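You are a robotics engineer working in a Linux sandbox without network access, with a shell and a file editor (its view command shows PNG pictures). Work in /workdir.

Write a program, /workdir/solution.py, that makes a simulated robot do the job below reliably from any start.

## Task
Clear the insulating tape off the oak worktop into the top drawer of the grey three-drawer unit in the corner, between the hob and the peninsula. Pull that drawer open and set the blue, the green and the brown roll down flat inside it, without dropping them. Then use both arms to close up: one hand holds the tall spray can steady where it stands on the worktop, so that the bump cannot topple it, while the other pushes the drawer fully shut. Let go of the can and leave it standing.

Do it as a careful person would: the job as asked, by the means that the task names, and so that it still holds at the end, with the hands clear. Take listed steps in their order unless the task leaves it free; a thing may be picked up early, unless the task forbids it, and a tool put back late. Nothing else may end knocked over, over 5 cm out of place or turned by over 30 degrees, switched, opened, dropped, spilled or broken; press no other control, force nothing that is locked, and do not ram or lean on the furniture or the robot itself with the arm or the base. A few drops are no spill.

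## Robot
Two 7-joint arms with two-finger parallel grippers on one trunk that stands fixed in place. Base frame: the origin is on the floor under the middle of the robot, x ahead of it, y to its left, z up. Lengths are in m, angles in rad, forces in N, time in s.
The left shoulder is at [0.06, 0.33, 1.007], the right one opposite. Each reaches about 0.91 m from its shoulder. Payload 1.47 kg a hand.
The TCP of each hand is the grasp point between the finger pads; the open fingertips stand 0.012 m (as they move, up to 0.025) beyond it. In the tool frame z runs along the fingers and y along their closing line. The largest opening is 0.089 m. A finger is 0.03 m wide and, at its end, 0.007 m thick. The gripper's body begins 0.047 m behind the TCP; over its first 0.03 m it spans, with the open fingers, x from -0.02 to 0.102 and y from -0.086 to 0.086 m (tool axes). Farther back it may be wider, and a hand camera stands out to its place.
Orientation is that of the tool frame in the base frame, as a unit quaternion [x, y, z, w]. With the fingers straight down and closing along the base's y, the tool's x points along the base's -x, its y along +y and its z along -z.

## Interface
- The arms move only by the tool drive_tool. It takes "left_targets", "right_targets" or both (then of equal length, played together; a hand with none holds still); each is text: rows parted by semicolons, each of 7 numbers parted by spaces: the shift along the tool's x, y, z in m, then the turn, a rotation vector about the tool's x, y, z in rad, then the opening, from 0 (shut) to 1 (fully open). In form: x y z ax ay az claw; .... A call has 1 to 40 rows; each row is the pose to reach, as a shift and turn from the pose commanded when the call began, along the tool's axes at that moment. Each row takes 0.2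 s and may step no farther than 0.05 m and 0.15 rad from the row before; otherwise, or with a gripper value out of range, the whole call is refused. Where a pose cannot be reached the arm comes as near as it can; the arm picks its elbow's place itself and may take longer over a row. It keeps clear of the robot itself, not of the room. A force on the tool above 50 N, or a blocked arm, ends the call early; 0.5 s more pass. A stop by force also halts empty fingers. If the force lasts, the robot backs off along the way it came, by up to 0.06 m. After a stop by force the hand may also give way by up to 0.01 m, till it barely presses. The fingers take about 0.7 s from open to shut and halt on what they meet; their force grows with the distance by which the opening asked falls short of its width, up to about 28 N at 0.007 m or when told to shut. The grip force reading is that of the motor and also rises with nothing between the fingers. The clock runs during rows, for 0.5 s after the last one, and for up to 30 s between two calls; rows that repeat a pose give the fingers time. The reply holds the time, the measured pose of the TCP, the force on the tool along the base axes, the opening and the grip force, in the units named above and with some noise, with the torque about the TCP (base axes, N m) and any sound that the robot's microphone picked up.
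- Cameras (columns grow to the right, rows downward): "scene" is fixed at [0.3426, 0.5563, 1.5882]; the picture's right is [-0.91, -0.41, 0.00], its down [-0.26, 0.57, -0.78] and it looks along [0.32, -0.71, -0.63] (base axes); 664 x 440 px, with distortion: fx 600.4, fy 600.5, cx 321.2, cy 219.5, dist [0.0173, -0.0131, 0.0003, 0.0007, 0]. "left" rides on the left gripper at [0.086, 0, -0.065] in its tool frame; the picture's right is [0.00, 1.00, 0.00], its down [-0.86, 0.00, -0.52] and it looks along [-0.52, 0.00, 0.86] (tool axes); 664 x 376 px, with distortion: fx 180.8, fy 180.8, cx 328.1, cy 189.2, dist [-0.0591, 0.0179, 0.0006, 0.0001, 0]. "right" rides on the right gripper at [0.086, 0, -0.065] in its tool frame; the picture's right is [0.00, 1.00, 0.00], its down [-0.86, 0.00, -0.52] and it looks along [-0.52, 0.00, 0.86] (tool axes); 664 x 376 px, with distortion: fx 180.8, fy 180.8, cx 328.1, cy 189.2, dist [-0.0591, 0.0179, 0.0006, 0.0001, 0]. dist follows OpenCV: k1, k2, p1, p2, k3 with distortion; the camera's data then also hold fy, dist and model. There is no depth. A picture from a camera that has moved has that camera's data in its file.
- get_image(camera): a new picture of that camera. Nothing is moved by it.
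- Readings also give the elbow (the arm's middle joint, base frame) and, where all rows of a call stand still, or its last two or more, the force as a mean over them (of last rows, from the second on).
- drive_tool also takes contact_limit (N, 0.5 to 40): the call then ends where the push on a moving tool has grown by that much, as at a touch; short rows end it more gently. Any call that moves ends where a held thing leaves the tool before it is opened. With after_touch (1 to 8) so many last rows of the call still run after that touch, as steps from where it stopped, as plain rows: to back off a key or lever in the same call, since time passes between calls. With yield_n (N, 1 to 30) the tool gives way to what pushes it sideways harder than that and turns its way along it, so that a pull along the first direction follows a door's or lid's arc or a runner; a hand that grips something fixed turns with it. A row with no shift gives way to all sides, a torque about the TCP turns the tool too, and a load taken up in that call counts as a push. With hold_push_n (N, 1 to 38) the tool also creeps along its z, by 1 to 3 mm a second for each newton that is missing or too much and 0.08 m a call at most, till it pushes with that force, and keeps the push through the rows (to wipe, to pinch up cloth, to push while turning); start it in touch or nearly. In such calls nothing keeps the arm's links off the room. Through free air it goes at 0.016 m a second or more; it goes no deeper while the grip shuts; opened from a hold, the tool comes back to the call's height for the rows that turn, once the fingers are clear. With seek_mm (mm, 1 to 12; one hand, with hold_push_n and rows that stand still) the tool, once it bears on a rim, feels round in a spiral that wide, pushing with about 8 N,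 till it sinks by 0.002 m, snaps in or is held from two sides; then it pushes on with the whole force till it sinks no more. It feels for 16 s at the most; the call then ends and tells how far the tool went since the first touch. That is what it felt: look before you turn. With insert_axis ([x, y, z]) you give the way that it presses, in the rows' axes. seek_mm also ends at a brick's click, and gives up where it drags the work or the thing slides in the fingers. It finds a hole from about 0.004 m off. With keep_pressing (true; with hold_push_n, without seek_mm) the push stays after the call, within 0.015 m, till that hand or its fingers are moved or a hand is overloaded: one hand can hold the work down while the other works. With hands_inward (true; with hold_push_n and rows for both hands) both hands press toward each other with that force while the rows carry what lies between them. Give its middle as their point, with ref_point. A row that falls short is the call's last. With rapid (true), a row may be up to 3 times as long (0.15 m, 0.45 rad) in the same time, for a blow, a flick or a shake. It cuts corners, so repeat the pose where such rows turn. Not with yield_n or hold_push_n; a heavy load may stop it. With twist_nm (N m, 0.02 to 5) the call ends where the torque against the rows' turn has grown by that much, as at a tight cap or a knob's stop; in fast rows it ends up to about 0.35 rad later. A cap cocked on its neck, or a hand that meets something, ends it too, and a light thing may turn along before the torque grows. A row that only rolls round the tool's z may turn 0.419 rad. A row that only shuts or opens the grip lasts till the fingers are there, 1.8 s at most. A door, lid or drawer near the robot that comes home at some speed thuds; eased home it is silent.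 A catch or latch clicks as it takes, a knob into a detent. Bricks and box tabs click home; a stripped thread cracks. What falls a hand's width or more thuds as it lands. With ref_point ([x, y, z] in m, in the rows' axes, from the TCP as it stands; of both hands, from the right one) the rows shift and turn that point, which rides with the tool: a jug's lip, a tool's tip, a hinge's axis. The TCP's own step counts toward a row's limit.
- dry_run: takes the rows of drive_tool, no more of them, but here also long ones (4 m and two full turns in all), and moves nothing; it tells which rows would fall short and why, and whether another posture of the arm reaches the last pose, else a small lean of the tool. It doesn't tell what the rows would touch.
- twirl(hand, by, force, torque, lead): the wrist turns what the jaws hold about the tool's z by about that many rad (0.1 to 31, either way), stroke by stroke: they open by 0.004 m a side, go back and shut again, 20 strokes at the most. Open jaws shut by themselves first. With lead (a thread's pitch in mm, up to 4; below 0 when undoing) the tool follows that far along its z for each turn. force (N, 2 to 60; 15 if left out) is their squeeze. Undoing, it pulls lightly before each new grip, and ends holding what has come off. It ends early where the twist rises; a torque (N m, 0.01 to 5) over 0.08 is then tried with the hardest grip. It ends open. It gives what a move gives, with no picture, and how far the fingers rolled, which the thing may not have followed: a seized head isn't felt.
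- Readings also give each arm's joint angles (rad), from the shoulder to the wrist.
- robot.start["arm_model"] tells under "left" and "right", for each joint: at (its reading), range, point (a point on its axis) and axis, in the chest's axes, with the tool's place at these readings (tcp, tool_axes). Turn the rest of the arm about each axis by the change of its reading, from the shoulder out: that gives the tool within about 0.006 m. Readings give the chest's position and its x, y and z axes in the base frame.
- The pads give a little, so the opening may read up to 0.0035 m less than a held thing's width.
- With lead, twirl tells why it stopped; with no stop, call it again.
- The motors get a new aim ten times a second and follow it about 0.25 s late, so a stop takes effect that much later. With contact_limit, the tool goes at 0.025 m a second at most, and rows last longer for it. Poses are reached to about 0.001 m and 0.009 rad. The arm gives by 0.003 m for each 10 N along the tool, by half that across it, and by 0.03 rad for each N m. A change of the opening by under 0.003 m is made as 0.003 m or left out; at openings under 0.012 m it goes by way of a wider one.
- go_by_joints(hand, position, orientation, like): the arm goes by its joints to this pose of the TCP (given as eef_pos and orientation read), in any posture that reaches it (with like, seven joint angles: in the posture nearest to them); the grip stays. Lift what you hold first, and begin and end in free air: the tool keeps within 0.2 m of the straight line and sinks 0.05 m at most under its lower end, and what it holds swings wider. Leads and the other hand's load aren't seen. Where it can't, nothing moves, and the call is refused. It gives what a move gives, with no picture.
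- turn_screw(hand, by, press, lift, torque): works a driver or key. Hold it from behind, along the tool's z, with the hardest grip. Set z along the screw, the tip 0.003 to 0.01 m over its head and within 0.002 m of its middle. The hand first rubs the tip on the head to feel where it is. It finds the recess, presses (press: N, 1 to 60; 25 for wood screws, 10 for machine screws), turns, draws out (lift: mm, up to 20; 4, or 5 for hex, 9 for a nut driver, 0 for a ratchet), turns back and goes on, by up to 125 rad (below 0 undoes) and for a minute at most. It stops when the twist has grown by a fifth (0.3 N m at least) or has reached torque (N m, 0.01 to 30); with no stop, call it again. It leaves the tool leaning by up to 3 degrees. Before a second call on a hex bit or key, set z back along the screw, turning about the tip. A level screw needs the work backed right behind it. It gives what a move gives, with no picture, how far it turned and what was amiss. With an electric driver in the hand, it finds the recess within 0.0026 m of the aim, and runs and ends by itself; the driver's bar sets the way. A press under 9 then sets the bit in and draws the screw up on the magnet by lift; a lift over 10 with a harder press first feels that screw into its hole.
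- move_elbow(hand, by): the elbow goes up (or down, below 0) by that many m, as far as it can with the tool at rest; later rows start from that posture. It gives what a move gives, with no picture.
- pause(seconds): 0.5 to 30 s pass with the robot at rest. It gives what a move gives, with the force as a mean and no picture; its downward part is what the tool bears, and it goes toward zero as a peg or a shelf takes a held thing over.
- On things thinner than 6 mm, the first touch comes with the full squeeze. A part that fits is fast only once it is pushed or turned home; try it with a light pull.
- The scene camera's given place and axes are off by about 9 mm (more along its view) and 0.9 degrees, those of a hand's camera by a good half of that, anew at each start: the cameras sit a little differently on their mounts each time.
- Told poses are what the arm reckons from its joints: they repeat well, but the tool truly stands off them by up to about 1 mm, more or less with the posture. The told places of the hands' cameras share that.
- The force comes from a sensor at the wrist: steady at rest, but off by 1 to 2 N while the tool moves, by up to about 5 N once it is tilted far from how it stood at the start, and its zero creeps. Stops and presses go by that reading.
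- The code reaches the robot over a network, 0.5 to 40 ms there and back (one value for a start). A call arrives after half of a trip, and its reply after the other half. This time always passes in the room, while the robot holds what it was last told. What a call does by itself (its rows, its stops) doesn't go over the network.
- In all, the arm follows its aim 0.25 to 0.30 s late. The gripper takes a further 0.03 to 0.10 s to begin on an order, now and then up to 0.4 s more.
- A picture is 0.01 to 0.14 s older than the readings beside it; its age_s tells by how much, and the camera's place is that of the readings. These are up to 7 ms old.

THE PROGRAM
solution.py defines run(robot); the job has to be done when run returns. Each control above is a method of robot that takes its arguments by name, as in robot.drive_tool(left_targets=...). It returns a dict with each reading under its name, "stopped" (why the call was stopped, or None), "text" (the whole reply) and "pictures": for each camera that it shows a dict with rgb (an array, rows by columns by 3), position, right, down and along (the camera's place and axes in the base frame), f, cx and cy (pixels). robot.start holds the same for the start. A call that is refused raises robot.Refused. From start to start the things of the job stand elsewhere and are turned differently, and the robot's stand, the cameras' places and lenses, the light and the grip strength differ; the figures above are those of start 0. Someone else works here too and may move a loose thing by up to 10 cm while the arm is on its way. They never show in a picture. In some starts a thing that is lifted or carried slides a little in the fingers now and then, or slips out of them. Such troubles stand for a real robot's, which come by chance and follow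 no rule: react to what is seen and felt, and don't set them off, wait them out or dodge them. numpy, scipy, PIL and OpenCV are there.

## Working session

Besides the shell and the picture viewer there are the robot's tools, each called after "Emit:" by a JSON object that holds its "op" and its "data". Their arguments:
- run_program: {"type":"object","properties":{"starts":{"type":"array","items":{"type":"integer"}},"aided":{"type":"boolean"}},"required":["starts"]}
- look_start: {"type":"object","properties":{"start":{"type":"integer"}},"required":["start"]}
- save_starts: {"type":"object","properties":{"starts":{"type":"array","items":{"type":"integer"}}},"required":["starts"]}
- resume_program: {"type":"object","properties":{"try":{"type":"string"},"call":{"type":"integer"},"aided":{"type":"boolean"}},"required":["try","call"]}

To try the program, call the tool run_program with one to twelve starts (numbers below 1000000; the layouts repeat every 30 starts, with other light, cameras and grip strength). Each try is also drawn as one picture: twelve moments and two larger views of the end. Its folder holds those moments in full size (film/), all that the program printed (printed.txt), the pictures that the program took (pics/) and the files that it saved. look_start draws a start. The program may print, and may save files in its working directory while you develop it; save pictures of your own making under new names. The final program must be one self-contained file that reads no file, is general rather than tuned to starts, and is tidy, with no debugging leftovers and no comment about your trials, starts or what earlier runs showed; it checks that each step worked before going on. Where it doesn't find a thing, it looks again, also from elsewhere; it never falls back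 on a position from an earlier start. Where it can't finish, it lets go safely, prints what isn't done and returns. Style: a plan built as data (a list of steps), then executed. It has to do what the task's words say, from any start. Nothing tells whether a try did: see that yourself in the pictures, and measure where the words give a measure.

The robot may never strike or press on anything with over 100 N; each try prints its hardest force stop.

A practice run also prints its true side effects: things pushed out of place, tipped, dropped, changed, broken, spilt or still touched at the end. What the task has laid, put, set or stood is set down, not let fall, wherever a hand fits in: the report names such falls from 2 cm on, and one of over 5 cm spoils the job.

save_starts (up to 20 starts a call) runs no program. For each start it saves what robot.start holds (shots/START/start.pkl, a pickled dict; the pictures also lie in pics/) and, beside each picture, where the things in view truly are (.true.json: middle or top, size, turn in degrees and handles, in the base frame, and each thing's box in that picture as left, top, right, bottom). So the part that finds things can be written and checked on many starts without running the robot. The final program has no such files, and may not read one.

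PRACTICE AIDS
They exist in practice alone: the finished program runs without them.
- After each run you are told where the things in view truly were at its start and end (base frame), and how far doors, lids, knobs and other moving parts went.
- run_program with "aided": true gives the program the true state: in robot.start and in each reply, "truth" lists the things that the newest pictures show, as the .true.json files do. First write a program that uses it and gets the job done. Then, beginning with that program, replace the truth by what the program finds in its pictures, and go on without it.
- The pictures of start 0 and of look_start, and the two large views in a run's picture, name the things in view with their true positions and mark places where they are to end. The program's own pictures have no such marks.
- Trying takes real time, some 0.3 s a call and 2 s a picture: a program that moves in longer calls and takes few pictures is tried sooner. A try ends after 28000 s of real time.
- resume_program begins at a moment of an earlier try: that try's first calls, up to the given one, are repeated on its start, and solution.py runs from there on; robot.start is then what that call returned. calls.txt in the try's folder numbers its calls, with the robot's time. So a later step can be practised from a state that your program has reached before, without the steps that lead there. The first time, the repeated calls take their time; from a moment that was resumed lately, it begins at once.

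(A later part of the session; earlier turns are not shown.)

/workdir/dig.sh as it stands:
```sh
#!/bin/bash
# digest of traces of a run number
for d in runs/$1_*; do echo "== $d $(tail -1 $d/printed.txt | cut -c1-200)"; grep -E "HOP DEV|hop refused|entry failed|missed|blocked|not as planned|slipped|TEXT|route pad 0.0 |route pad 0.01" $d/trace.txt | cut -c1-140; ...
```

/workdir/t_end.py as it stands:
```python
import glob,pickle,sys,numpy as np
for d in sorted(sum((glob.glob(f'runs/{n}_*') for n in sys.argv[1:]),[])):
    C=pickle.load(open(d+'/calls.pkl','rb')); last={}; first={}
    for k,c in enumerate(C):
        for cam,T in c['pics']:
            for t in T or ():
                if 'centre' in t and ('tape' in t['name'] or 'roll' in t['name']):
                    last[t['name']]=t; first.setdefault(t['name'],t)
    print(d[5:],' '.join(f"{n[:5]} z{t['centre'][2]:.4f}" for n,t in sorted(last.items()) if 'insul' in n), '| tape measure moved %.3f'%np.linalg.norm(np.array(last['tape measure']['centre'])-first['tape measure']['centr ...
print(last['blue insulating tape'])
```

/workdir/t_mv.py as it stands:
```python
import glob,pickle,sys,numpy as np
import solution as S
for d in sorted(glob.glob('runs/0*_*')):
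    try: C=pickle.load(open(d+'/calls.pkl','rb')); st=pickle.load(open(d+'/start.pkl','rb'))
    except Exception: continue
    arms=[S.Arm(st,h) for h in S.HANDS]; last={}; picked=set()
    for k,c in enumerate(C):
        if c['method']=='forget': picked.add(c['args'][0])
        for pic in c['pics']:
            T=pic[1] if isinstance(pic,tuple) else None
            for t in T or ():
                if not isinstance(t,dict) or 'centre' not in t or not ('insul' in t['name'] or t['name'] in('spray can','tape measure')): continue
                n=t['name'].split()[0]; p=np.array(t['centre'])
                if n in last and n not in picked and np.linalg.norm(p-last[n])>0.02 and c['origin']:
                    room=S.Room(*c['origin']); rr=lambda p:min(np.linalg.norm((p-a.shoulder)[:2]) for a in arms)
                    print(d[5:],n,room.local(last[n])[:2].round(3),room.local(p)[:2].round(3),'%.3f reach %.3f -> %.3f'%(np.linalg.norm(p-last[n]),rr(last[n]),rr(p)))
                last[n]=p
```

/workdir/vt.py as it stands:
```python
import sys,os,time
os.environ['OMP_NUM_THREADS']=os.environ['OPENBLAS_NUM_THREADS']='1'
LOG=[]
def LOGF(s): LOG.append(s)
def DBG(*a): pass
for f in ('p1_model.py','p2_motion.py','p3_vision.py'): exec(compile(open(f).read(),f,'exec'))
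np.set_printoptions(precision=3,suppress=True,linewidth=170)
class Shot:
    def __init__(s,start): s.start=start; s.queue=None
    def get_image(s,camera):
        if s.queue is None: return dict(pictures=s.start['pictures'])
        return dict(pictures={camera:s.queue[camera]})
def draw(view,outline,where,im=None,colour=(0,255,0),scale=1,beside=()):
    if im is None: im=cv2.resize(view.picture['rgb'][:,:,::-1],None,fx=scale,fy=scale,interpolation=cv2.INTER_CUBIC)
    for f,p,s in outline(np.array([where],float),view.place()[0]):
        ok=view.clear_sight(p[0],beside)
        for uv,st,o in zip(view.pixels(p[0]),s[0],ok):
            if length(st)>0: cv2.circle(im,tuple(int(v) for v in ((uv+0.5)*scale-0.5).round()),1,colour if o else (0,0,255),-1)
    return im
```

Emit:
{"op": "run_program", "data": {"starts": [75,94,99,102,103,104,105,106,108,109,121,122], "aided": true}}

```text
start 75: the program ran to its end; ended at 270 s after 183 calls; force stops 0; side effects: none; picture: runs/022_start75/film.png
truly, at the start (base frame, m): upper corner drawer middle [0.758, 0.461, 0.756], slid to 0.0 (shut 0.0, open 0.42); blue insulating tape middle [0.648, 0.649, 0.919], turned -135.0 degrees; green insulating tape middle [0.725, 0.576, 0.92], turned -46.0 degrees; brown insulating tape middle [0.81, 0.452, 0.919], turned 144.0 degrees; spray can middle [0.539, 0.716, 0.999], turned -127.0 degrees; lid middle [0.539, 0.716, 1.083], turned -127.0 degrees
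truly, at the end (base frame, m): upper corner drawer middle [0.758, 0.461, 0.756], slid to 0.0 (shut 0.0, open 0.42); spray can middle [0.539, 0.716, 0.999], turned -127.0 degrees; lid middle [0.539, 0.716, 1.083], turned -127.0 degrees
truly, parts that move: upper corner drawer slides from 0 (shut) to 420 (open) mm: 0 at the start, 0 to 299.7 on the way, 0 at the end; hob zone four key slides from 0 (shut) to 2 (open) mm: -0 at the start, -0 to -0 on the way, -0 at the end; hob zone three key slides from 0 (shut) to 2 (open) mm: -0 at the start, -0 to -0 on the way, -0 at the end; medium corner drawer slides from 0 (shut) to 420 (open) mm: 0 at the start, 0 to 0 on the way, 0 at the end; narrow peninsula cupboard door turns from 0 (shut) to 88 (open) degrees: 0 at the start, 0 to 0 on the way, 0 at the end; hob zone two key slides from 0 (shut) to 2 (open) mm: -0 at the start, -0 to -0 on the way, -0 at the end; hob zone one key slides from 0 (shut) to 2 (open) mm: -0 at the start, -0 to -0 on the way, -0 at the end
Done.

start 94: the program ran to its end; ended at 266 s after 190 calls; force stops 0; side effects: none; picture: runs/022_start94/film.png
truly, at the start (base frame, m): upper corner drawer middle [0.758, 0.39, 0.756], slid to 0.0 (shut 0.0, open 0.42); blue insulating tape middle [0.632, 0.535, 0.919], turned -17.0 degrees; green insulating tape middle [0.738, 0.476, 0.919], turned -87.0 degrees; brown insulating tape middle [0.816, 0.403, 0.919], turned 99.0 degrees; spray can middle [0.573, 0.643, 0.999], turned -157.0 degrees; lid middle [0.573, 0.643, 1.083], turned -157.0 degrees; hob zone four key middle [0.23, 0.76, 0.915], slid to -0.0 (shut 0.0, open 0.002); hob zone three key middle [0.194, 0.795, 0.915], slid to -0.0 (shut 0.0, open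 0.002)
truly, at the end (base frame, m): upper corner drawer middle [0.758, 0.39, 0.756], slid to -0.0 (shut 0.0, open 0.42); spray can middle [0.572, 0.643, 0.999], turned -157.0 degrees; lid middle [0.572, 0.643, 1.083], turned -157.0 degrees; hob zone four key middle [0.23, 0.76, 0.915], slid to -0.0 (shut 0.0, open 0.002)
truly, parts that move: upper corner drawer slides from 0 (shut) to 420 (open) mm: 0 at the start, 0 to 296.4 on the way, -0 at the end; hob zone four key slides from 0 (shut) to 2 (open) mm: -0 at the start, -0 to -0 on the way, -0 at the end; hob zone three key slides from 0 (shut) to 2 (open) mm: -0 at the start, -0 to -0 on the way, -0 at the end; hob zone two key slides from 0 (shut) to 2 (open) mm: -0 at the start, -0 to -0 on the way, -0 at the end; hob zone one key slides from 0 (shut) to 2 (open) mm: -0 at the start, -0 to -0 on the way, -0 at the end; medium corner drawer slides from 0 (shut) to 420 (open) mm: 0 at the start, 0 to 0 on the way, 0 at the end; narrow peninsula cupboard door turns from 0 (shut) to 88 (open) degrees: 0 at the start, 0 to 0 on the way, 0 at the end
Done.

start 99: the program ran to its end; ended at 250 s after 186 calls; force stops 0; side effects: none; picture: runs/022_start99/film.png
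truly, at the start (base frame, m): upper corner drawer middle [0.793, 0.426, 0.756], slid to 0.0 (shut 0.0, open 0.42); blue insulating tape middle [0.65, 0.591, 0.919], turned 43.0 degrees; green insulating tape middle [0.745, 0.526, 0.919], turned -70.0 degrees; brown insulating tape middle [0.851, 0.405, 0.919], turned 84.0 degrees; spray can middle [0.486, 0.62, 0.999], turned 91.0 degrees; lid middle [0.486, 0.62, 1.083], turned 91.0 degrees; hob zone four key middle [0.265, 0.796, 0.915], slid to -0.0 (shut 0.0, open 0.002); hob zone three key middle [0.23, 0.831, 0.915], slid to -0.0 (shut 0.0, open 0.002)
truly, at the end (base frame, m): upper corner drawer middle [0.793, 0.426, 0.756], slid to 0.0 (shut 0.0, open 0.42); spray can middle [0.486, 0.62, 0.999], turned 91.0 degrees; lid middle [0.486, 0.62, 1.083], turned 91.0 degrees; hob zone three key middle [0.23, 0.831, 0.915], slid to -0.0 (shut 0.0, open 0.002)
truly, parts that move: upper corner drawer slides from 0 (shut) to 420 (open) mm: 0 at the start, 0 to 298.3 on the way, 0 at the end; hob zone four key slides from 0 (shut) to 2 (open) mm: -0 at the start, -0 to -0 on the way, -0 at the end; hob zone three key slides from 0 (shut) to 2 (open) mm: -0 at the start, -0 to -0 on the way, -0 at the end; hob zone two key slides from 0 (shut) to 2 (open) mm: -0 at the start, -0 to -0 on the way, -0 at the end; medium corner drawer slides from 0 (shut) to 420 (open) mm: 0 at the start, 0 to 0 on the way, 0 at the end; narrow peninsula cupboard door turns from 0 (shut) to 88 (open) degrees: 0 at the start, 0 to 0 on the way, 0 at the end
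Done.

start 102: the program ran to its end; ended at 377 s after 258 calls; force stops 0; side effects: none; picture: runs/022_start102/film.png
truly, at the start (base frame, m): upper corner drawer middle [0.758, 0.39, 0.756], slid to 0.0 (shut 0.0, open 0.42); blue insulating tape middle [0.626, 0.555, 0.919], turned -135.0 degrees; green insulating tape middle [0.72, 0.504, 0.919], turned 59.0 degrees; brown insulating tape middle [0.795, 0.399, 0.919], turned -84.0 degrees; spray can middle [0.635, 0.673, 0.999], turned 155.0 degrees; lid middle [0.635, 0.673, 1.083], turned 155.0 degrees; hob zone four key middle [0.23, 0.76, 0.915], slid to -0.0 (shut 0.0, open 0.002)
truly, at the end (base frame, m): upper corner drawer middle [0.758, 0.39, 0.756], slid to 0.0 (shut 0.0, open 0.42); spray can middle [0.635, 0.674, 0.999], turned 156.0 degrees; hob zone four key middle [0.23, 0.76, 0.915], slid to -0.0 (shut 0.0, open 0.002); lid middle [0.635, 0.674, 1.083], turned 156.0 degrees; hob zone three key middle [0.194, 0.796, 0.915], slid to -0.0 (shut 0.0, open 0.002)
truly, parts that move: upper corner drawer slides from 0 (shut) to 420 (open) mm: 0 at the start, 0 to 298.8 on the way, 0 at the end; hob zone four key slides from 0 (shut) to 2 (open) mm: -0 at the start, -0 to -0 on the way, -0 at the end; hob zone three key slides from 0 (shut) to 2 (open) mm: -0 at the start, -0 to -0 on the way, -0 at the end; hob zone two key slides from 0 (shut) to 2 (open) mm: -0 at the start, -0 to -0 on the way, -0 at the end; hob zone one key slides from 0 (shut) to 2 (open) mm: -0 at the start, -0 to -0 on the way, -0 at the end; medium corner drawer slides from 0 (shut) to 420 (open) mm: 0 at the start, 0 to 0 on the way, 0 at the end; narrow peninsula cupboard door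 turns from 0 (shut) to 88 (open) degrees: 0 at the start, 0 to 0 on the way, 0 at the end
Done.

start 103: the program ran to its end; ended at 280 s after 203 calls; force stops 0; side effects: none; picture: runs/022_start103/film.png
truly, at the start (base frame, m): upper corner drawer middle [0.722, 0.496, 0.756], slid to 0.0 (shut 0.0, open 0.42); blue insulating tape middle [0.602, 0.659, 0.919], turned -170.0 degrees; green insulating tape middle [0.662, 0.576, 0.919], turned 167.0 degrees; brown insulating tape middle [0.757, 0.483, 0.919], turned 8.0 degrees; spray can middle [0.496, 0.771, 0.999], turned -155.0 degrees; lid middle [0.496, 0.771, 1.083], turned -155.0 degrees
truly, at the end (base frame, m): upper corner drawer middle [0.722, 0.496, 0.756], slid to 0.0 (shut 0.0, open 0.42); spray can middle [0.495, 0.772, 0.999], turned -155.0 degrees; lid middle [0.495, 0.772, 1.083], turned -155.0 degrees
truly, parts that move: upper corner drawer slides from 0 (shut) to 420 (open) mm: 0 at the start, 0 to 299.1 on the way, 0 at the end; hob zone four key slides from 0 (shut) to 2 (open) mm: -0 at the start, -0 to -0 on the way, -0 at the end; hob zone three key slides from 0 (shut) to 2 (open) mm: -0 at the start, -0 to -0 on the way, -0 at the end; medium corner drawer slides from 0 (shut) to 420 (open) mm: 0 at the start, 0 to 0 on the way, 0 at the end; narrow peninsula cupboard door turns from 0 (shut) to 88 (open) degrees: 0 at the start, 0 to 0 on the way, 0 at the end; hob zone two key slides from 0 (shut) to 2 (open) mm: -0 at the start, -0 to -0 on the way, -0 at the end
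Done.

start 104: the program ran to its end; ended at 275 s after 209 calls; force stops 0; side effects: none; picture: runs/022_start104/film.png
truly, at the start (base frame, m): upper corner drawer middle [0.761, -0.26, 0.756], slid to 0.0 (shut 0.0, open 0.42); blue insulating tape middle [0.806, -0.058, 0.919], turned -133.0 degrees; green insulating tape middle [0.809, -0.178, 0.92], turned -30.0 degrees; brown insulating tape middle [0.782, -0.31, 0.919], turned 180.0 degrees; spray can middle [0.681, 0.054, 0.999], turned 25.0 degrees; lid middle [0.681, 0.054, 1.083], turned 25.0 degrees
truly, at the end (base frame, m): upper corner drawer middle [0.761, -0.26, 0.756], slid to 0.0 (shut 0.0, open 0.42); spray can middle [0.681, 0.054, 0.999], turned 25.0 degrees
truly, parts that move: upper corner drawer slides from 0 (shut) to 420 (open) mm: 0 at the start, 0 to 293.9 on the way, 0 at the end; medium corner drawer slides from 0 (shut) to 420 (open) mm: 0 at the start, 0 to 0 on the way, 0 at the end; narrow peninsula cupboard door turns from 0 (shut) to 88 (open) degrees: 0 at the start, 0 to 0 on the way, 0 at the end; hob zone four key slides from 0 (shut) to 2 (open) mm: -0 at the start, -0 to -0 on the way, -0 at the end; hob zone three key slides from 0 (shut) to 2 (open) mm: -0 at the start, -0 to -0 on the way, -0 at the end; hob zone two key slides from 0 (shut) to 2 (open) mm: -0 at the start, -0 to -0 on the way, -0 at the end; hob zone one key slides from 0 (shut) to 2 (open) mm: -0 at the start, -0 to -0 on the way, -0 at the end
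Done.

start 105: the program ran to its end; ended at 253 s after 187 calls; force stops 0; side effects: none; picture: runs/022_start105/film.png
truly, at the start (base frame, m): upper corner drawer middle [0.758, 0.461, 0.756], slid to 0.0 (shut 0.0, open 0.42); blue insulating tape middle [0.648, 0.649, 0.919], turned -135.0 degrees; green insulating tape middle [0.725, 0.576, 0.92], turned -46.0 degrees; brown insulating tape middle [0.81, 0.452, 0.919], turned 144.0 degrees; spray can middle [0.539, 0.716, 0.999], turned -127.0 degrees; lid middle [0.539, 0.716, 1.083], turned -127.0 degrees; hob zone four key middle [0.23, 0.831, 0.915], slid to -0.0 (shut 0.0, open 0.002); hob zone three key middle [0.194, 0.866, 0.915], slid to -0.0 (shut 0.0, open 0.002)
truly, at the end (base frame, m): upper corner drawer middle [0.758, 0.461, 0.756], slid to 0.0 (shut 0.0, open 0.42); spray can middle [0.539, 0.716, 0.999], turned -127.0 degrees; lid middle [0.539, 0.716, 1.083], turned -127.0 degrees
truly, parts that move: upper corner drawer slides from 0 (shut) to 420 (open) mm: 0 at the start, 0 to 299 on the way, 0 at the end; hob zone four key slides from 0 (shut) to 2 (open) mm: -0 at the start, -0 to -0 on the way, -0 at the end; hob zone three key slides from 0 (shut) to 2 (open) mm: -0 at the start, -0 to -0 on the way, -0 at the end; medium corner drawer slides from 0 (shut) to 420 (open) mm: 0 at the start, 0 to 0 on the way, 0 at the end; narrow peninsula cupboard door turns from 0 (shut) to 88 (open) degrees: 0 at the start, 0 to 0 on the way, 0 at the end
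Done.

start 106: the program ran to its end; ended at 261 s after 188 calls; force stops 0; side effects: none; picture: runs/022_start106/film.png
truly, at the start (base frame, m): upper corner drawer middle [0.758, 0.39, 0.756], slid to 0.0 (shut 0.0, open 0.42); blue insulating tape middle [0.636, 0.576, 0.919], turned -26.0 degrees; green insulating tape middle [0.695, 0.501, 0.92], turned 166.0 degrees; brown insulating tape middle [0.799, 0.396, 0.919], turned 7.0 degrees; spray can middle [0.471, 0.461, 0.999], turned 124.0 degrees; lid middle [0.471, 0.461, 1.083], turned 124.0 degrees; hob zone four key middle [0.23, 0.76, 0.915], slid to -0.0 (shut 0.0, open 0.002); hob zone three key middle [0.194, 0.795, 0.915], slid to -0.0 (shut 0.0, open 0.002)
truly, at the end (base frame, m): upper corner drawer middle [0.758, 0.39, 0.756], slid to -0.0 (shut 0.0, open 0.42); spray can middle [0.471, 0.461, 0.999], turned 124.0 degrees; lid middle [0.471, 0.461, 1.083], turned 124.0 degrees; hob zone four key middle [0.23, 0.76, 0.915], slid to -0.0 (shut 0.0, open 0.002); hob zone three key middle [0.194, 0.795, 0.915], slid to -0.0 (shut 0.0, open 0.002)
truly, parts that move: upper corner drawer slides from 0 (shut) to 420 (open) mm: 0 at the start, 0 to 297.4 on the way, -0 at the end; hob zone four key slides from 0 (shut) to 2 (open) mm: -0 at the start, -0 to -0 on the way, -0 at the end; hob zone three key slides from 0 (shut) to 2 (open) mm: -0 at the start, -0 to -0 on the way, -0 at the end; hob zone two key slides from 0 (shut) to 2 (open) mm: -0 at the start, -0 to -0 on the way, -0 at the end; hob zone one key slides from 0 (shut) to 2 (open) mm: -0 at the start, -0 to -0 on the way, -0 at the end; medium corner drawer slides from 0 (shut) to 420 (open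) mm: 0 at the start, 0 to 0 on the way, 0 at the end; narrow peninsula cupboard door turns from 0 (shut) to 88 (open) degrees: 0 at the start, 0 to 0 on the way, 0 at the end
Done.

start 108: the program ran to its end; ended at 265 s after 198 calls; force stops 0; side effects: none; picture: runs/022_start108/film.png
truly, at the start (base frame, m): upper corner drawer middle [0.761, -0.26, 0.756], slid to 0.0 (shut 0.0, open 0.42); blue insulating tape middle [0.773, -0.036, 0.919], turned -31.0 degrees; green insulating tape middle [0.784, -0.15, 0.919], turned -57.0 degrees; brown insulating tape middle [0.786, -0.3, 0.919], turned 97.0 degrees; spray can middle [0.621, -0.033, 0.999], turned -113.0 degrees; lid middle [0.621, -0.033, 1.083], turned -113.0 degrees
truly, at the end (base frame, m): upper corner drawer middle [0.761, -0.26, 0.756], slid to 0.0 (shut 0.0, open 0.42); spray can middle [0.622, -0.033, 0.999], turned -112.0 degrees
truly, parts that move: upper corner drawer slides from 0 (shut) to 420 (open) mm: 0 at the start, 0 to 294.3 on the way, 0 at the end; hob zone four key slides from 0 (shut) to 2 (open) mm: -0 at the start, -0 to -0 on the way, -0 at the end; hob zone three key slides from 0 (shut) to 2 (open) mm: -0 at the start, -0 to -0 on the way, -0 at the end; hob zone two key slides from 0 (shut) to 2 (open) mm: -0 at the start, -0 to -0 on the way, -0 at the end; medium corner drawer slides from 0 (shut) to 420 (open) mm: 0 at the start, 0 to 0 on the way, 0 at the end; narrow peninsula cupboard door turns from 0 (shut) to 88 (open) degrees: 0 at the start, 0 to 0 on the way, 0 at the end; hob zone one key slides from 0 (shut) to 2 (open) mm: -0 at the start, -0 to -0 on the way, -0 at the end
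Done.

start 109: the program ran to its end; ended at 288 s after 202 calls; force stops 0; side effects: none; picture: runs/022_start109/film.png
truly, at the start (base frame, m): upper corner drawer middle [0.761, -0.26, 0.756], slid to 0.0 (shut 0.0, open 0.42); blue insulating tape middle [0.818, -0.044, 0.919], turned 50.0 degrees; green insulating tape middle [0.801, -0.149, 0.919], turned 76.0 degrees; brown insulating tape middle [0.814, -0.3, 0.919], turned 130.0 degrees; spray can middle [0.709, 0.09, 0.999], turned 15.0 degrees; lid middle [0.709, 0.09, 1.083], turned 15.0 degrees
truly, at the end (base frame, m): upper corner drawer middle [0.761, -0.26, 0.756], slid to 0.0 (shut 0.0, open 0.42); spray can middle [0.708, 0.09, 0.999], turned 14.0 degrees
truly, parts that move: upper corner drawer slides from 0 (shut) to 420 (open) mm: 0 at the start, 0 to 294.3 on the way, 0 at the end; hob zone four key slides from 0 (shut) to 2 (open) mm: -0 at the start, -0 to -0 on the way, -0 at the end; hob zone three key slides from 0 (shut) to 2 (open) mm: -0 at the start, -0 to -0 on the way, -0 at the end; medium corner drawer slides from 0 (shut) to 420 (open) mm: 0 at the start, 0 to 0 on the way, 0 at the end; narrow peninsula cupboard door turns from 0 (shut) to 88 (open) degrees: 0 at the start, 0 to 0 on the way, 0 at the end; hob zone two key slides from 0 (shut) to 2 (open) mm: -0 at the start, -0 to -0 on the way, -0 at the end; hob zone one key slides from 0 (shut) to 2 (open) mm: -0 at the start, -0 to -0 on the way, -0 at the end
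Done.

start 121: the program ran to its end; ended at 270 s after 193 calls; force stops 0; side effects: none; picture: runs/022_start121/film.png
truly, at the start (base frame, m): upper corner drawer middle [0.687, 0.39, 0.756], slid to 0.0 (shut 0.0, open 0.42); blue insulating tape middle [0.549, 0.571, 0.919], turned -27.0 degrees; green insulating tape middle [0.645, 0.508, 0.919], turned -64.0 degrees; brown insulating tape middle [0.735, 0.384, 0.919], turned 106.0 degrees; spray can middle [0.392, 0.464, 0.999], turned 46.0 degrees; lid middle [0.392, 0.464, 1.083], turned 46.0 degrees
truly, at the end (base frame, m): upper corner drawer middle [0.687, 0.39, 0.756], slid to 0.0 (shut 0.0, open 0.42); spray can middle [0.392, 0.464, 0.999], turned 46.0 degrees; lid middle [0.392, 0.464, 1.083], turned 46.0 degrees; hob zone four key middle [0.159, 0.76, 0.915], slid to -0.0 (shut 0.0, open 0.002); hob zone three key middle [0.124, 0.796, 0.915], slid to -0.0 (shut 0.0, open 0.002)
truly, parts that move: upper corner drawer slides from 0 (shut) to 420 (open) mm: 0 at the start, 0 to 262.7 on the way, 0 at the end; hob zone four key slides from 0 (shut) to 2 (open) mm: -0 at the start, -0 to -0 on the way, -0 at the end; hob zone three key slides from 0 (shut) to 2 (open) mm: -0 at the start, -0 to -0 on the way, -0 at the end; narrow peninsula cupboard door turns from 0 (shut) to 88 (open) degrees: 0 at the start, 0 to 0 on the way, 0 at the end; medium corner drawer slides from 0 (shut) to 420 (open) mm: 0 at the start, 0 to 0 on the way, 0 at the end; hob zone two key slides from 0 (shut) to 2 (open) mm: -0 at the start, -0 to -0 on the way, -0 at the end
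Done.

start 122: the program ran to its end; ended at 266 s after 192 calls; force stops 0; side effects: none; picture: runs/022_start122/film.png
truly, at the start (base frame, m): upper corner drawer middle [0.687, 0.461, 0.756], slid to 0.0 (shut 0.0, open 0.42); blue insulating tape middle [0.573, 0.632, 0.919], turned -105.0 degrees; green insulating tape middle [0.646, 0.533, 0.92], turned -135.0 degrees; brown insulating tape middle [0.769, 0.446, 0.919], turned -171.0 degrees; spray can middle [0.474, 0.521, 0.999], turned -89.0 degrees; lid middle [0.474, 0.521, 1.083], turned -89.0 degrees
truly, at the end (base frame, m): upper corner drawer middle [0.687, 0.461, 0.756], slid to 0.0 (shut 0.0, open 0.42); spray can middle [0.475, 0.521, 0.999], turned -89.0 degrees; lid middle [0.475, 0.521, 1.083], turned -89.0 degrees
truly, parts that move: upper corner drawer slides from 0 (shut) to 420 (open) mm: 0 at the start, 0 to 264.5 on the way, 0 at the end; hob zone four key slides from 0 (shut) to 2 (open) mm: -0 at the start, -0 to -0 on the way, -0 at the end; hob zone three key slides from 0 (shut) to 2 (open) mm: -0 at the start, -0 to -0 on the way, -0 at the end; medium corner drawer slides from 0 (shut) to 420 (open) mm: 0 at the start, 0 to 0 on the way, 0 at the end; narrow peninsula cupboard door turns from 0 (shut) to 88 (open) degrees: 0 at the start, 0 to 0 on the way, 0 at the end
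Done.
```

```bash
cd /workdir; ./dig.sh 022; python t_end.py 022 | cut -c1-200 | grep -v "^{"; python t_mv.py 2>/dev/null | grep ^022 | cut -c1-200
```

```text
== runs/022_start102 Done.
[  495] blocked
[  552] blocked
[  611] blocked
[  651] blocked
[  677] blocked
[  446]    eyes#29 see_held ('left', 'brown') -> True seen ['blue', 'brown'] out 0.299 can[0.329, 0.
== runs/022_start103 Done.
[  295] missed green
== runs/022_start104 Done.
[  202] missed blue
[  631] route pad 0.01 ends [0.03  0.012] nodes 3
== runs/022_start105 Done.
== runs/022_start106 Done.
[  139] HOP DEVIATED 0.32
== runs/022_start108 Done.
[  561] entry failed
[  563] route pad 0.01 ends [0.03  0.016] nodes 3
== runs/022_start109 Done.
[  190] missed blue
[  624] entry failed
[  627] route pad 0.0 ends [0.03  0.012] nodes 3
== runs/022_start121 Done.
== runs/022_start122 Done.
[  153] route pad 0.01 ends [0.03  0.016] nodes 3
== runs/022_start75 Done.
== runs/022_start94 Done.
== runs/022_start99 Done.
[   65] entry failed
022_start102 blue  z0.7380 brown z0.7380 green z0.7380 | tape measure moved 0.000
022_start103 blue  z0.7380 brown z0.7380 green z0.7380 | tape measure moved 0.000
022_start104 blue  z0.7380 brown z0.7380 green z0.7380 | tape measure moved 0.000
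022_start105 blue  z0.7380 brown z0.7380 green z0.7380 | tape measure moved 0.000
022_start106 blue  z0.7380 brown z0.7380 green z0.7380 | tape measure moved 0.000
022_start108 blue  z0.7380 brown z0.7380 green z0.7380 | tape measure moved 0.000
022_start109 blue  z0.7380 brown z0.7380 green z0.7380 | tape measure moved 0.000
022_start121 blue  z0.7380 brown z0.7380 green z0.7380 | tape measure moved 0.000
022_start122 blue  z0.7380 brown z0.7380 green z0.7380 | tape measure moved 0.000
022_start75 blue  z0.7380 brown z0.7380 green z0.7380 | tape measure moved 0.000
022_start94 blue  z0.7380 brown z0.7380 green z0.7380 | tape measure moved 0.000
022_start99 blue  z0.7380 brown z0.7380 green z0.7380 | tape measure moved 0.000
022_start103 green [0.23  0.098] [0.151 0.119] 0.082 reach 0.650 -> 0.569
022_start104 blue [0.26  0.201] [0.32  0.176] 0.065 reach 0.794 -> 0.843
022_start109 blue [0.272 0.215] [0.225 0.278] 0.079 reach 0.810 -> 0.776
```

```bash
cd /workdir && awk '/== set the brown/,/== get every/' runs/022_start102/trace.txt | grep -vE "edge |fingers |kf |hop |plan |sight " | sed -E 's/ q\[[^]]*\]//; s/stopped in row/stop row/; s/\(left hand\): //; s/ seen .*//' | cut -c1-170 | head -120
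```

```text
[  372] == set the brown roll in the drawer
[  375]    eyes#24 look () -> None
[  378] route pad 0.06 ends [0.03 0.03] nodes 3
[  384] l t158.4 loc[-0.124, -0.156, 0.973] e[-0.2, -0.0, 0.1] F[0.0, 0.2, 0.3] w0.0885  
[  386] l t159.9 loc[-0.041, -0.144, 1.025] e[-0.3, -0.5, 0.5] F[-0.1, 0.2, 0.3] w0.0885  
[  390] l t161.8 loc[0.2, -0.052, 1.054] e[0.1, -0.2, 0.4] F[-0.1, 0.5, 0.1] w0.0885  
[  392] l t162.9 loc[0.242, -0.019, 1.01] e[-0.4, -0.2, 0.3] F[-0.1, 0.4, 0.4] w0.0885  
[  398]    eyes#25 look () -> None
[  403] l t166.0 loc[0.242, -0.019, 1.01] e[-0.2, -0.1, -0.0] F[0.0, 0.3, 0.3] w0.0885  
[  408] l t169.4 loc[0.248, -0.021, 0.938] e[0.3, -0.3, 0.3] F[0.0, 0.4, 0.2] w0.0885  
[  413]    eyes#26 look () -> None
[  413] rest [ 0.00069012 -0.00045003  0.        ] True
[  419] l t172.9 loc[0.248, -0.021, 0.938] e[0.1, 0.1, 0.2] F[0.0, 0.4, 0.2] w0.0612  
[  419]    eyes#27 forget ('brown',) -> None
[  428] l t175.3 loc[0.248, -0.021, 0.974] e[0.2, -0.1, -0.3] F[0.1, 0.2, -0.3] w0.0612  
[  429]       held brown 3.0 -5.6 q 0.92 s 0.75 across 0.3
[  429]    eyes#28 see_held ('left', 'brown') -> False
[  436] l t177.9 loc[0.1, 0.024, 0.974] e[0.6, -0.4, -0.8] F[0.1, 0.4, -0.2] w0.0612  
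[  445] l t181.1 loc[-0.074, 0.074, 0.973] e[0.3, -0.5, -1.4] F[0.8, 0.4, 0.2] w0.0612  
[  446]       held brown 7.1 -16.1 q 0.82 s 0.94 across 0.6
[  446]    eyes#29 see_held ('left', 'brown') -> True
[  453] l t183.3 loc[-0.075, 0.073, 0.99] e[-0.0, -0.5, -0.4] F[0.3, 0.4, 0.3] w0.0612  
[  454]       held brown -0.7 0.0 q 0.81 s 0.91 across 0.7
[  454]    eyes#30 see_held ('left', 'brown') -> False
[  459] l t185.3 loc[-0.095, 0.034, 1.002] e[0.5, 0.8, -0.2] F[0.2, 0.1, 0.4] w0.0612  
[  465] l t187.2 loc[-0.073, 0.065, 0.99] e[0.2, -0.9, -0.3] F[0.1, 0.4, 0.4] w0.0612  
[  465]       held brown 0.7 5.2 q 0.85 s 0.82 across 2.9
[  465]    eyes#31 see_held ('left', 'brown') -> False
[  488] l t195.4 loc[-0.073, 0.069, 0.802] e[-0.3, -0.1, -0.3] F[0.1, 0.5, 0.2] w0.0612  
[  495] l t197.6 loc[-0.073, 0.068, 0.761] e[0.1, -0.3, 0.1] F[0.2, 0.1, 0.5] w0.0612  
[  495] blocked
[  499] l t199.2 loc[-0.073, 0.069, 0.803] e[-0.7, 0.3, 0.3] F[0.1, 0.5, 0.4] w0.0612  
[  508] l t202.1 loc[-0.073, 0.066, 0.99] e[0.1, -0.1, -0.0] F[0.2, 0.2, 0.3] w0.0612  
[  514] l t203.9 loc[-0.072, 0.066, 0.99] e[0.4, 0.1, -0.2] F[0.2, 0.3, 0.4] w0.0612  
[  515]       held brown -0.7 7.5 q 0.80 s 0.85 across 2.5
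[  515]    eyes#32 see_held ('left', 'brown') -> False
[  518] l t205.2 loc[-0.031, 0.078, 0.99] e[0.5, 1.1, -0.2] F[0.1, 0.3, 0.7] w0.0612  
[  522] l t206.3 loc[-0.062, 0.095, 0.99] e[-0.4, -0.6, -0.5] F[-0.2, 0.4, 0.4] w0.0612  
[  523]       held brown -3.4 13.1 q 0.88 s 0.82 across 2.6
[  523]    eyes#33 see_held ('left', 'brown') -> False
[  546] l t214.5 loc[-0.074, 0.072, 0.803] e[0.0, 0.4, 0.2] F[0.0, 0.4, 0.7] w0.0612  
[  552] l t216.7 loc[-0.075, 0.072, 0.76] e[-0.4, -0.5, -0.1] F[-0.2, 0.7, 0.3] w0.0612  
[  552] blocked
[  557] l t218.3 loc[-0.074, 0.071, 0.803] e[0.6, -1.0, 0.6] F[0.1, 0.3, 0.4] w0.0612  
[  566] l t221.2 loc[-0.061, 0.095, 0.99] e[-0.1, 0.4, -0.0] F[0.1, 0.4, 0.1] w0.0612  
[  572] l t223.0 loc[-0.063, 0.092, 0.99] e[0.6, 0.0, -0.1] F[-0.1, 0.6, 0.6] w0.0612  
[  573]       held brown -2.6 11.2 q 0.83 s 0.78 across 2.5
[  573]    eyes#34 see_held ('left', 'brown') -> False
[  575] l t223.8 loc[-0.077, 0.099, 0.99] e[0.1, -0.0, -0.3] F[0.0, 0.2, 0.5] w0.0612  
[  578] l t224.8 loc[-0.087, 0.077, 0.991] e[-0.3, 0.5, 0.5] F[0.1, 0.5, 0.3] w0.0612  
[  578]       held brown -3.4 8.2 q 0.83 s 0.85 across 0.5
[  578]    eyes#35 see_held ('left', 'brown') -> False
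[  603] l t232.9 loc[-0.078, 0.075, 0.802] e[-0.9, -0.5, -0.1] F[0.1, 0.4, 0.5] w0.0612  
[  611] l t235.2 loc[-0.077, 0.075, 0.76] e[-0.2, 0.2, -0.4] F[-0.2, 0.3, 0.3] w0.0612  
[  611] blocked
[  615] l t236.9 loc[-0.077, 0.074, 0.803] e[0.5, -0.2, 0.8] F[-0.2, 0.5, 0.3] w0.0612  
[  625] l t239.8 loc[-0.087, 0.076, 0.99] e[-0.3, -0.3, -0.2] F[-0.1, 0.3, 0.1] w0.0612  
[  629] l t241.1 loc[-0.087, 0.076, 0.99] e[-0.1, 0.1, -0.5] F[0.1, 0.2, 0.1] w0.0612  
[  630]       held brown -1.9 6.0 q 0.82 s 0.85 across 0.9
[  630]    eyes#36 see_held ('left', 'brown') -> False
[  636] l t243.1 loc[0.012, 0.084, 0.991] e[0.9, 0.3, -0.2] F[-0.1, 0.4, 0.3] w0.0612  
[  641] l t244.7 loc[0.07, 0.084, 0.99] e[0.3, 0.1, -0.1] F[0.0, 0.4, 0.0] w0.0612  
[  641]       held brown 1.5 -11.6 q 0.82 s 1.00 across 3.6
[  641]    eyes#37 see_held ('left', 'brown') -> False
[  644] l t245.5 loc[0.069, 0.084, 0.984] e[-0.4, -0.6, -0.6] F[0.0, 0.4, 0.3] w0.0612  
[  651] l t247.8 loc[0.069, 0.085, 0.943] e[-0.3, -0.2, 0.7] F[0.0, 0.4, 0.5] w0.0612  
[  651] blocked
[  656] l t249.3 loc[0.07, 0.085, 0.985] e[0.1, 0.2, 0.2] F[-0.1, 0.6, 0.2] w0.0612  
[  659] l t250.1 loc[0.07, 0.084, 0.99] e[0.4, -0.2, -0.0] F[0.0, 0.4, 0.1] w0.0612  
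[  663] l t251.3 loc[0.07, 0.085, 0.99] e[-0.0, 0.3, -0.0] F[0.2, 0.5, 0.2] w0.0612  
[  663]       held brown 1.5 -12.4 q 0.83 s 1.00 across 4.0
[  663]    eyes#38 see_held ('left', 'brown') -> False
[  666] l t252.2 loc[0.081, 0.089, 0.993] e[0.2, -0.2, -0.1] F[0.1, 0.6, 0.4] w0.0612  
[  668] l t252.9 loc[0.067, 0.09, 0.99] e[-0.2, 0.5, -0.4] F[0.1, 0.5, 0.1] w0.0612  
[  669]       held brown 0.4 -9.8 q 0.78 s 1.00 across 3.8
[  669]    eyes#39 see_held ('left', 'brown') -> False
[  671] l t253.8 loc[0.067, 0.09, 0.985] e[0.1, 0.5, -0.0] F[0.3, 0.6, 0.2] w0.0612  
[  677] l t256.0 loc[0.066, 0.09, 0.943] e[-0.1, 0.1, -0.0] F[0.1, 0.5, 0.4] w0.0612  
[  677] blocked
[  682] l t257.5 loc[0.066, 0.089, 0.985] e[-0.1, -0.5, 0.2] F[0.2, 0.6, 0.2] w0.0612  
[  684] l t258.3 loc[0.066, 0.089, 0.99] e[0.1, -0.4, 0.1] F[0.0, 0.4, 0.2] w0.0612  
[  694] l t261.3 loc[0.067, 0.089, 0.938] e[0.3, 0.5, 210.4] F[0.4, 0.6, 0.7] w0.0612 stop row 3 the force on the tool changed by as much as was asked; the commanded pose
[  696] l t262.3 loc[0.067, 0.089, 0.938] e[0.0, 0.0, -0.1] F[0.2, 0.5, 0.5] w0.0707  
[  699] l t263.6 loc[0.066, 0.089, 0.991] e[-0.3, -0.5, 0.5] F[0.0, 0.6, 0.5] w0.0707  
[  702]    eyes#40 look () -> None
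[  706] route pad 0.06 ends [0.03 0.03] nodes 2
[  716] l t269.4 loc[0.061, 0.076, 1.05] e[-0.3, -0.1, -1.0] F[0.1, 0.6, 0.3] w0.0707  
[  718] l t270.3 loc[0.061, 0.076, 1.051] e[-0.1, -0.2, 0.5] F[-0.1, 0.5, 0.4] w0.0889  
[  722] l t272.1 loc[0.055, 0.074, 1.053] e[0.5, -0.3, -0.2] F[-0.2, 0.6, 0.4] w0.0889  
[  724] l t273.0 loc[0.062, 0.09, 1.026] e[-0.0, 0.4, 0.3] F[0.0, 0.6, 0.4] w0.0889  
[  726]    eyes#41 look () -> None
[  728] l t274.1 loc[0.061, 0.089, 1.026] e[0.6, -0.5, 0.2] F[-0.1, 0.3, 0.3] w0.0889  
[  737] l t278.3 loc[0.065, 0.09, 0.936] e[-0.4, -0.5, -0.3] F[0.0, 0.6, 0.5] w0.0889  
[  739]    eyes#42 look () -> None
[  739] rest [-1.89740793e-06  3.24724571e-04  0.00000000e+00] True
[  743] l t280.3 loc[0.065, 0.09, 0.936] e[-0.2, -0.1, 0.3] F[0.1, 0.7, 0.5] w0.0619  
[  744]    eyes#43 forget ('brown',) -> None
[  751] l t282.6 loc[0.065, 0.09, 0.972] e[-0.1, -0.1, 0.1] F[0.0, 0.6, -0.1] w0.0619  
[  752]       held brown 3.0 -4.5 q 0.88 s 0.84 across 0.4
[  752]    eyes#44 see_held ('left', 'brown') -> False
[  757] l t284.4 loc[-0.028, 0.09, 0.971] e[-0.4, 0.0, -0.9] F[-0.2, 0.4, -0.2] w0.0619  
[  765] l t287.2 loc[-0.087, 0.077, 0.971] e[-0.1, -0.1, -0.3] F[-0.2, 0.6, 0.1] w0.0619  
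[  766]       held brown 0.0 0.8 q 0.76 s 0.77 across 0.5
[  766]    eyes#45 see_held ('left', 'brown') -> False
[  789] l t295.3 loc[-0.084, 0.067, 0.784] e[0.5, 1.5, -0.2] F[-0.2, 0.2, 0.2] w0.0619  
[  797] l t297.5 loc[-0.085, 0.066, 0.754] e[-0.0, 0.2, 12.2] F[-0.4, 0.7, 0.9] w0.0619 stop row 2 the force on the tool changed by as much as was asked; the commanded po
[  797] touched [-4.50817483e-05  1.72520052e-04  1.98657019e-04]
[  800] l t298.4 loc[-0.085, 0.066, 0.754] e[0.0, 0.0, 0.0] F[-0.3, 0.4, 0.4] w0.0707  
[  800]    eyes#46 expect brown -> None
[  802] l t299.6 loc[-0.085, 0.066, 0.784] e[0.2, 0.4, 0.5] F[-0.4, 0.4, 0.5] w0.0707  
[  807] l t302.5 loc[-0.088, 0.077, 0.971] e[0.0, -0.6, -0.4] F[-0.1, 0.5, 0.2] w0.0707  
[  810]    eyes#47 look () -> None
[  810] == get every roll to lie in the drawer
```

```bash
cd /workdir && cat replay.py | head -70; cat t_q.py | head -30; grep -h "held " runs/02[12]*/trace.txt | grep across | awk '{for(i=1;i<=NF;i++) if($i=="held"){print $(i+1), $(i+2), $(i+3), $(i+5), $(i+7), $NF}}' | awk '{d=sqrt($2*$2+$3*$3); print d, $0}' | sort -n -r | head -24
```

```text
"""replay.py [-t] runs... : run Eyes over recorded calls; -t ties rolls and counter to the truth (for calibration)"""
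from vt import *
from rp import record,loadpic
import pickle
def truth_of(tr):
    out={}
    for t in tr or []:
        n=t['name']
        if 'insulating' in n and 'centre' in t: out[n.split()[0]]=np.array(t['centre'])
        if n=='spray can': out['can']=np.array(t['centre'])
        if n=='tape measure': out['tape']=np.array(t['centre'])
    return out
def replay(d,tie=False):
    st,calls=record(d);rb=Shot(st);b=Body(rb);e=Eyes(rb,b);LOG.clear();rows=[];keep=[]
    dr=[t for t in st['truth'] if t['name']=='upper corner drawer' and 'axis' in t][0];true=Room(dr['handles'][0],np.arctan2(-dr['axis'][1],-dr['axis'][0]))
    looks=0;old=d[5:8]<'012'
    for k,c in enumerate(calls):
        b.state.update(c['state']);b.held=dict(c['held']);m=c['method'];LOG.append(f"#{k} {m} {[os.path.basename(f) for f in c['files']]}")
        if b.room: b.room.out=c['out']
        rb.queue={cam:loadpic(f) for (cam,_),f in zip(c['pics'],c['files'])} or None
        if m=='find_counter':
            r=e.find_counter()
            if tie: e.estimate.reset('counter',np.r_[true.origin,true.heading],(3e-4,3e-4,3e-4,5e-4));e.follow_estimate()
        elif m=='feel_counter': r=e.feel_counter((c['origin'][0]-b.room.origin)@true.inward+c['args'][0]+(0.001 if '010_' in d or '011_' in d else 0))
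        elif m=='forget':
            if c['args'][0] in ROLLS and not any(h is not None for h in b.held.values()): e.forget_drawer()
            r=e.forget(c['args'][0])
        elif m=='look' and old and len(c['files'])==1: r=e.look(c['args'][0],['can'])
        elif m=='look' and old and looks==1: r=e.look();e.map_worktop()
        elif m=='map_drawer' and old: e.views(c['args']);r=e.map_drawer(*c['args'])
        else: r=getattr(e,m)(*c['args'])
        looks+=m=='look'
        T={}
        for _,tr in c['pics']: T.update(truth_of(tr))
        if c['files']: keep.append((k,m,c['args'],dict(b.state),c['out'],dict(b.held),dict(zip([p[0] for p in c['pics']],c['files'])),T))
        if m in('look','see_drawer'):
            for n in e.sought if len(c['files'])==3 else ['can']:
                if n in T:
                    err=1e3*(b.room.posts[n].xy-T[n][:2]) if n in b.room.posts else np.full(2,np.nan)
                    near=min(length(b.pose(h)[0]-T[n]) for h in HANDS)
                    rows.append((d[5:],k,n,n in e.seen,length(err),near,T[n][2],len(c['files'])));LOG.append(f"   => {n} seen {n in e.seen} err {err.round(1)} near {near:.2f}")
                elif n in e.seen and n!='can': LOG.append(f"   => {n} seen but not in truth")
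        if m in('find_counter','see_knob','feel_counter','map_drawer'):
            LOG.append(f"   => counter {m} {(1e3*true.local(b.room.origin))[:2].round(1)} {np.degrees(b.room.heading-true.heading):.2f}")
        if m=='map_drawer':
            for t in {t['name']:t for _,tr in (c['pics'] or calls[k-1]['pics']) for t in tr}.values():
                if t['name'].startswith('roll of'):
                    ps=[p for n,p in b.room.posts.items() if n[0]=='stored'];p=min(ps,key=lambda p:length(p.xy-t['centre'][:2])) if ps else None
                    LOG.append(f"   => stored {len(ps)} {p and (1e3*(p.xy-t['centre'][:2])).round(1)} dr {p and round(1e3*(p.radius-t['size'][0]/2),1)}")
    if os.path.exists(f'v/cam_{d[5:]}.pkl'):
        for cam,x in pickle.load(open(f'v/cam_{d[5:]}.pkl','rb')).items(): LOG.append(f"   => cam {cam} {(1e3*(e.estimate[cam]-x)).round(1)}")
    open(f'v/rep_{d[5:]}.txt','w').write('\n'.join(LOG))
    pickle.dump((rows,keep,{c:e.estimate[c] for c in CAMERAS},(true.origin,true.heading)),open(f'v/rep_{d[5:]}.pkl','wb'))
if __name__=='__main__':
    for d in sys.argv[1:]:
        if d!='-t': replay(d,'-t' in sys.argv)
"""t_q.py names [pattern]: single-view fits at the true places, and the best false peaks"""
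from dset import *
from multiprocessing import Pool
names=sys.argv[1].split(',')
def one(d):
    R=[];last={}
    for k,c,e,views,T in scenes(d,('look','see_drawer')):
        room=e.body.room
        for v in views:
            key=np.r_[v.picture['position'],e.body.pose('left')[0]*(v.camera=='scene'),e.body.pose('right')[0]*(v.camera=='scene')]
            if v.camera in last and np.abs(last[v.camera]-key).max()<0.003: continue
            last[v.camera]=key
            for n in names:
                C=np.array(T[n]['centre']) if n in T else None
                if n in T and not(C[2]<0.8 and room.out<0.1):
                    floor=WORKTOP_TOP if C[2]>0.8 else DRAWER_FLOOR;o=standing(n,floor);dist=length(C-v.picture['position']);res=min(1,0.003*v.picture['f']/dist)
                    s0=v.match(o,C[None,:2],0.003,(n,))[1,0]
                    if s0>0.4*res:
                        f=fit([v],o,C[:2]+(0.004,-0.003),np.eye(2),0.048,0.006,(n,))
                        R.append((True,d[9:],k,v.camera,n,floor,dist/v.picture['f'],f.quality,f.share,length(f.where-C[:2]),tile(v,o,f.where,200,(n,),f'{d[-2:]} {k} {v.camera[0]} q{f.quality:.2f} s{f.share:.2f} {1e3*length(f.where-C[:2]):.0f}',0.7),s0/res))
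                if k%2==0 and (C is not None or n!='can'):
                  for floor in [WORKTOP_TOP]+[DRAWER_FLOOR]*bool(n!='can' and room.out>0.1):
                    o=standing(n,floor)
                    for xy in e.search([v],o,floor,3):
                        f=fit([v],o,xy,np.eye(2),0.012,0.006,(n,));P=np.r_[f.where,floor+(0.13 if n=='can' else 0.01)];eye=v.place()[0]
                        if C is not None:
                            ray=(P-eye)/length(P-eye)
                            if length(np.cross(np.r_[C[:2],1.04 if n=='can' else C[2]]-eye,ray))<(0.07 if n=='can' else 0.05): continue
                        if f.share>0.2 and f.quality>0.25: R.append((False,d[9:],k,v.camera,n,floor,length(P-eye)/v.picture['f'],f.quality,f.share,0,tile(v,o,f.where,200,(n,),f'{d[-2:]} {k} {v.camera[0]} {n} q{f.quality:.2f} s{f.share:.2f}',1.0),0))
    return R
17.596 brown 7.1 -16.1 0.82 0.94 0.6
14.4402 green 8.6 -11.6 0.93 0.88 1.3
13.534 brown -3.4 13.1 0.88 0.82 2.6
12.4904 brown 1.5 -12.4 0.83 1.00 4.0
12.0208 green 7.1 -9.7 0.98 0.82 1.8
11.6966 brown 1.5 -11.6 0.82 1.00 3.6
11.4978 brown -2.6 11.2 0.83 0.78 2.5
11.4057 blue 6.0 -9.7 0.99 0.85 1.0
11.3719 blue 6.4 -9.4 0.99 0.85 1.3
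10.6217 green 7.1 -7.9 0.94 0.84 2.3
10.0499 blue 5.2 -8.6 0.97 0.85 0.5
9.85951 blue 6.4 -7.5 0.83 0.85 2.0
9.80816 brown 0.4 -9.8 0.78 1.00 3.8
9.55249 green 4.9 -8.2 0.98 0.78 1.6
9.09175 green 4.5 -7.9 0.91 0.85 0.3
9.06863 green 6.0 -6.8 0.94 0.82 1.8
8.95879 green 4.9 -7.5 0.96 0.81 1.5
8.87694 brown -3.4 8.2 0.83 0.85 0.5
8.87694 blue 3.4 -8.2 0.82 0.85 0.8
8.77268 green 6.4 -6.0 0.79 0.87 1.4
8.74643 blue 4.5 -7.5 0.82 0.86 0.3
8.54751 green 4.1 -7.5 0.99 0.84 0.9
8.12527 green 1.9 -7.9 0.98 0.86 0.4
8.07775 green 3.0 -7.5 0.90 0.81 0.2
```

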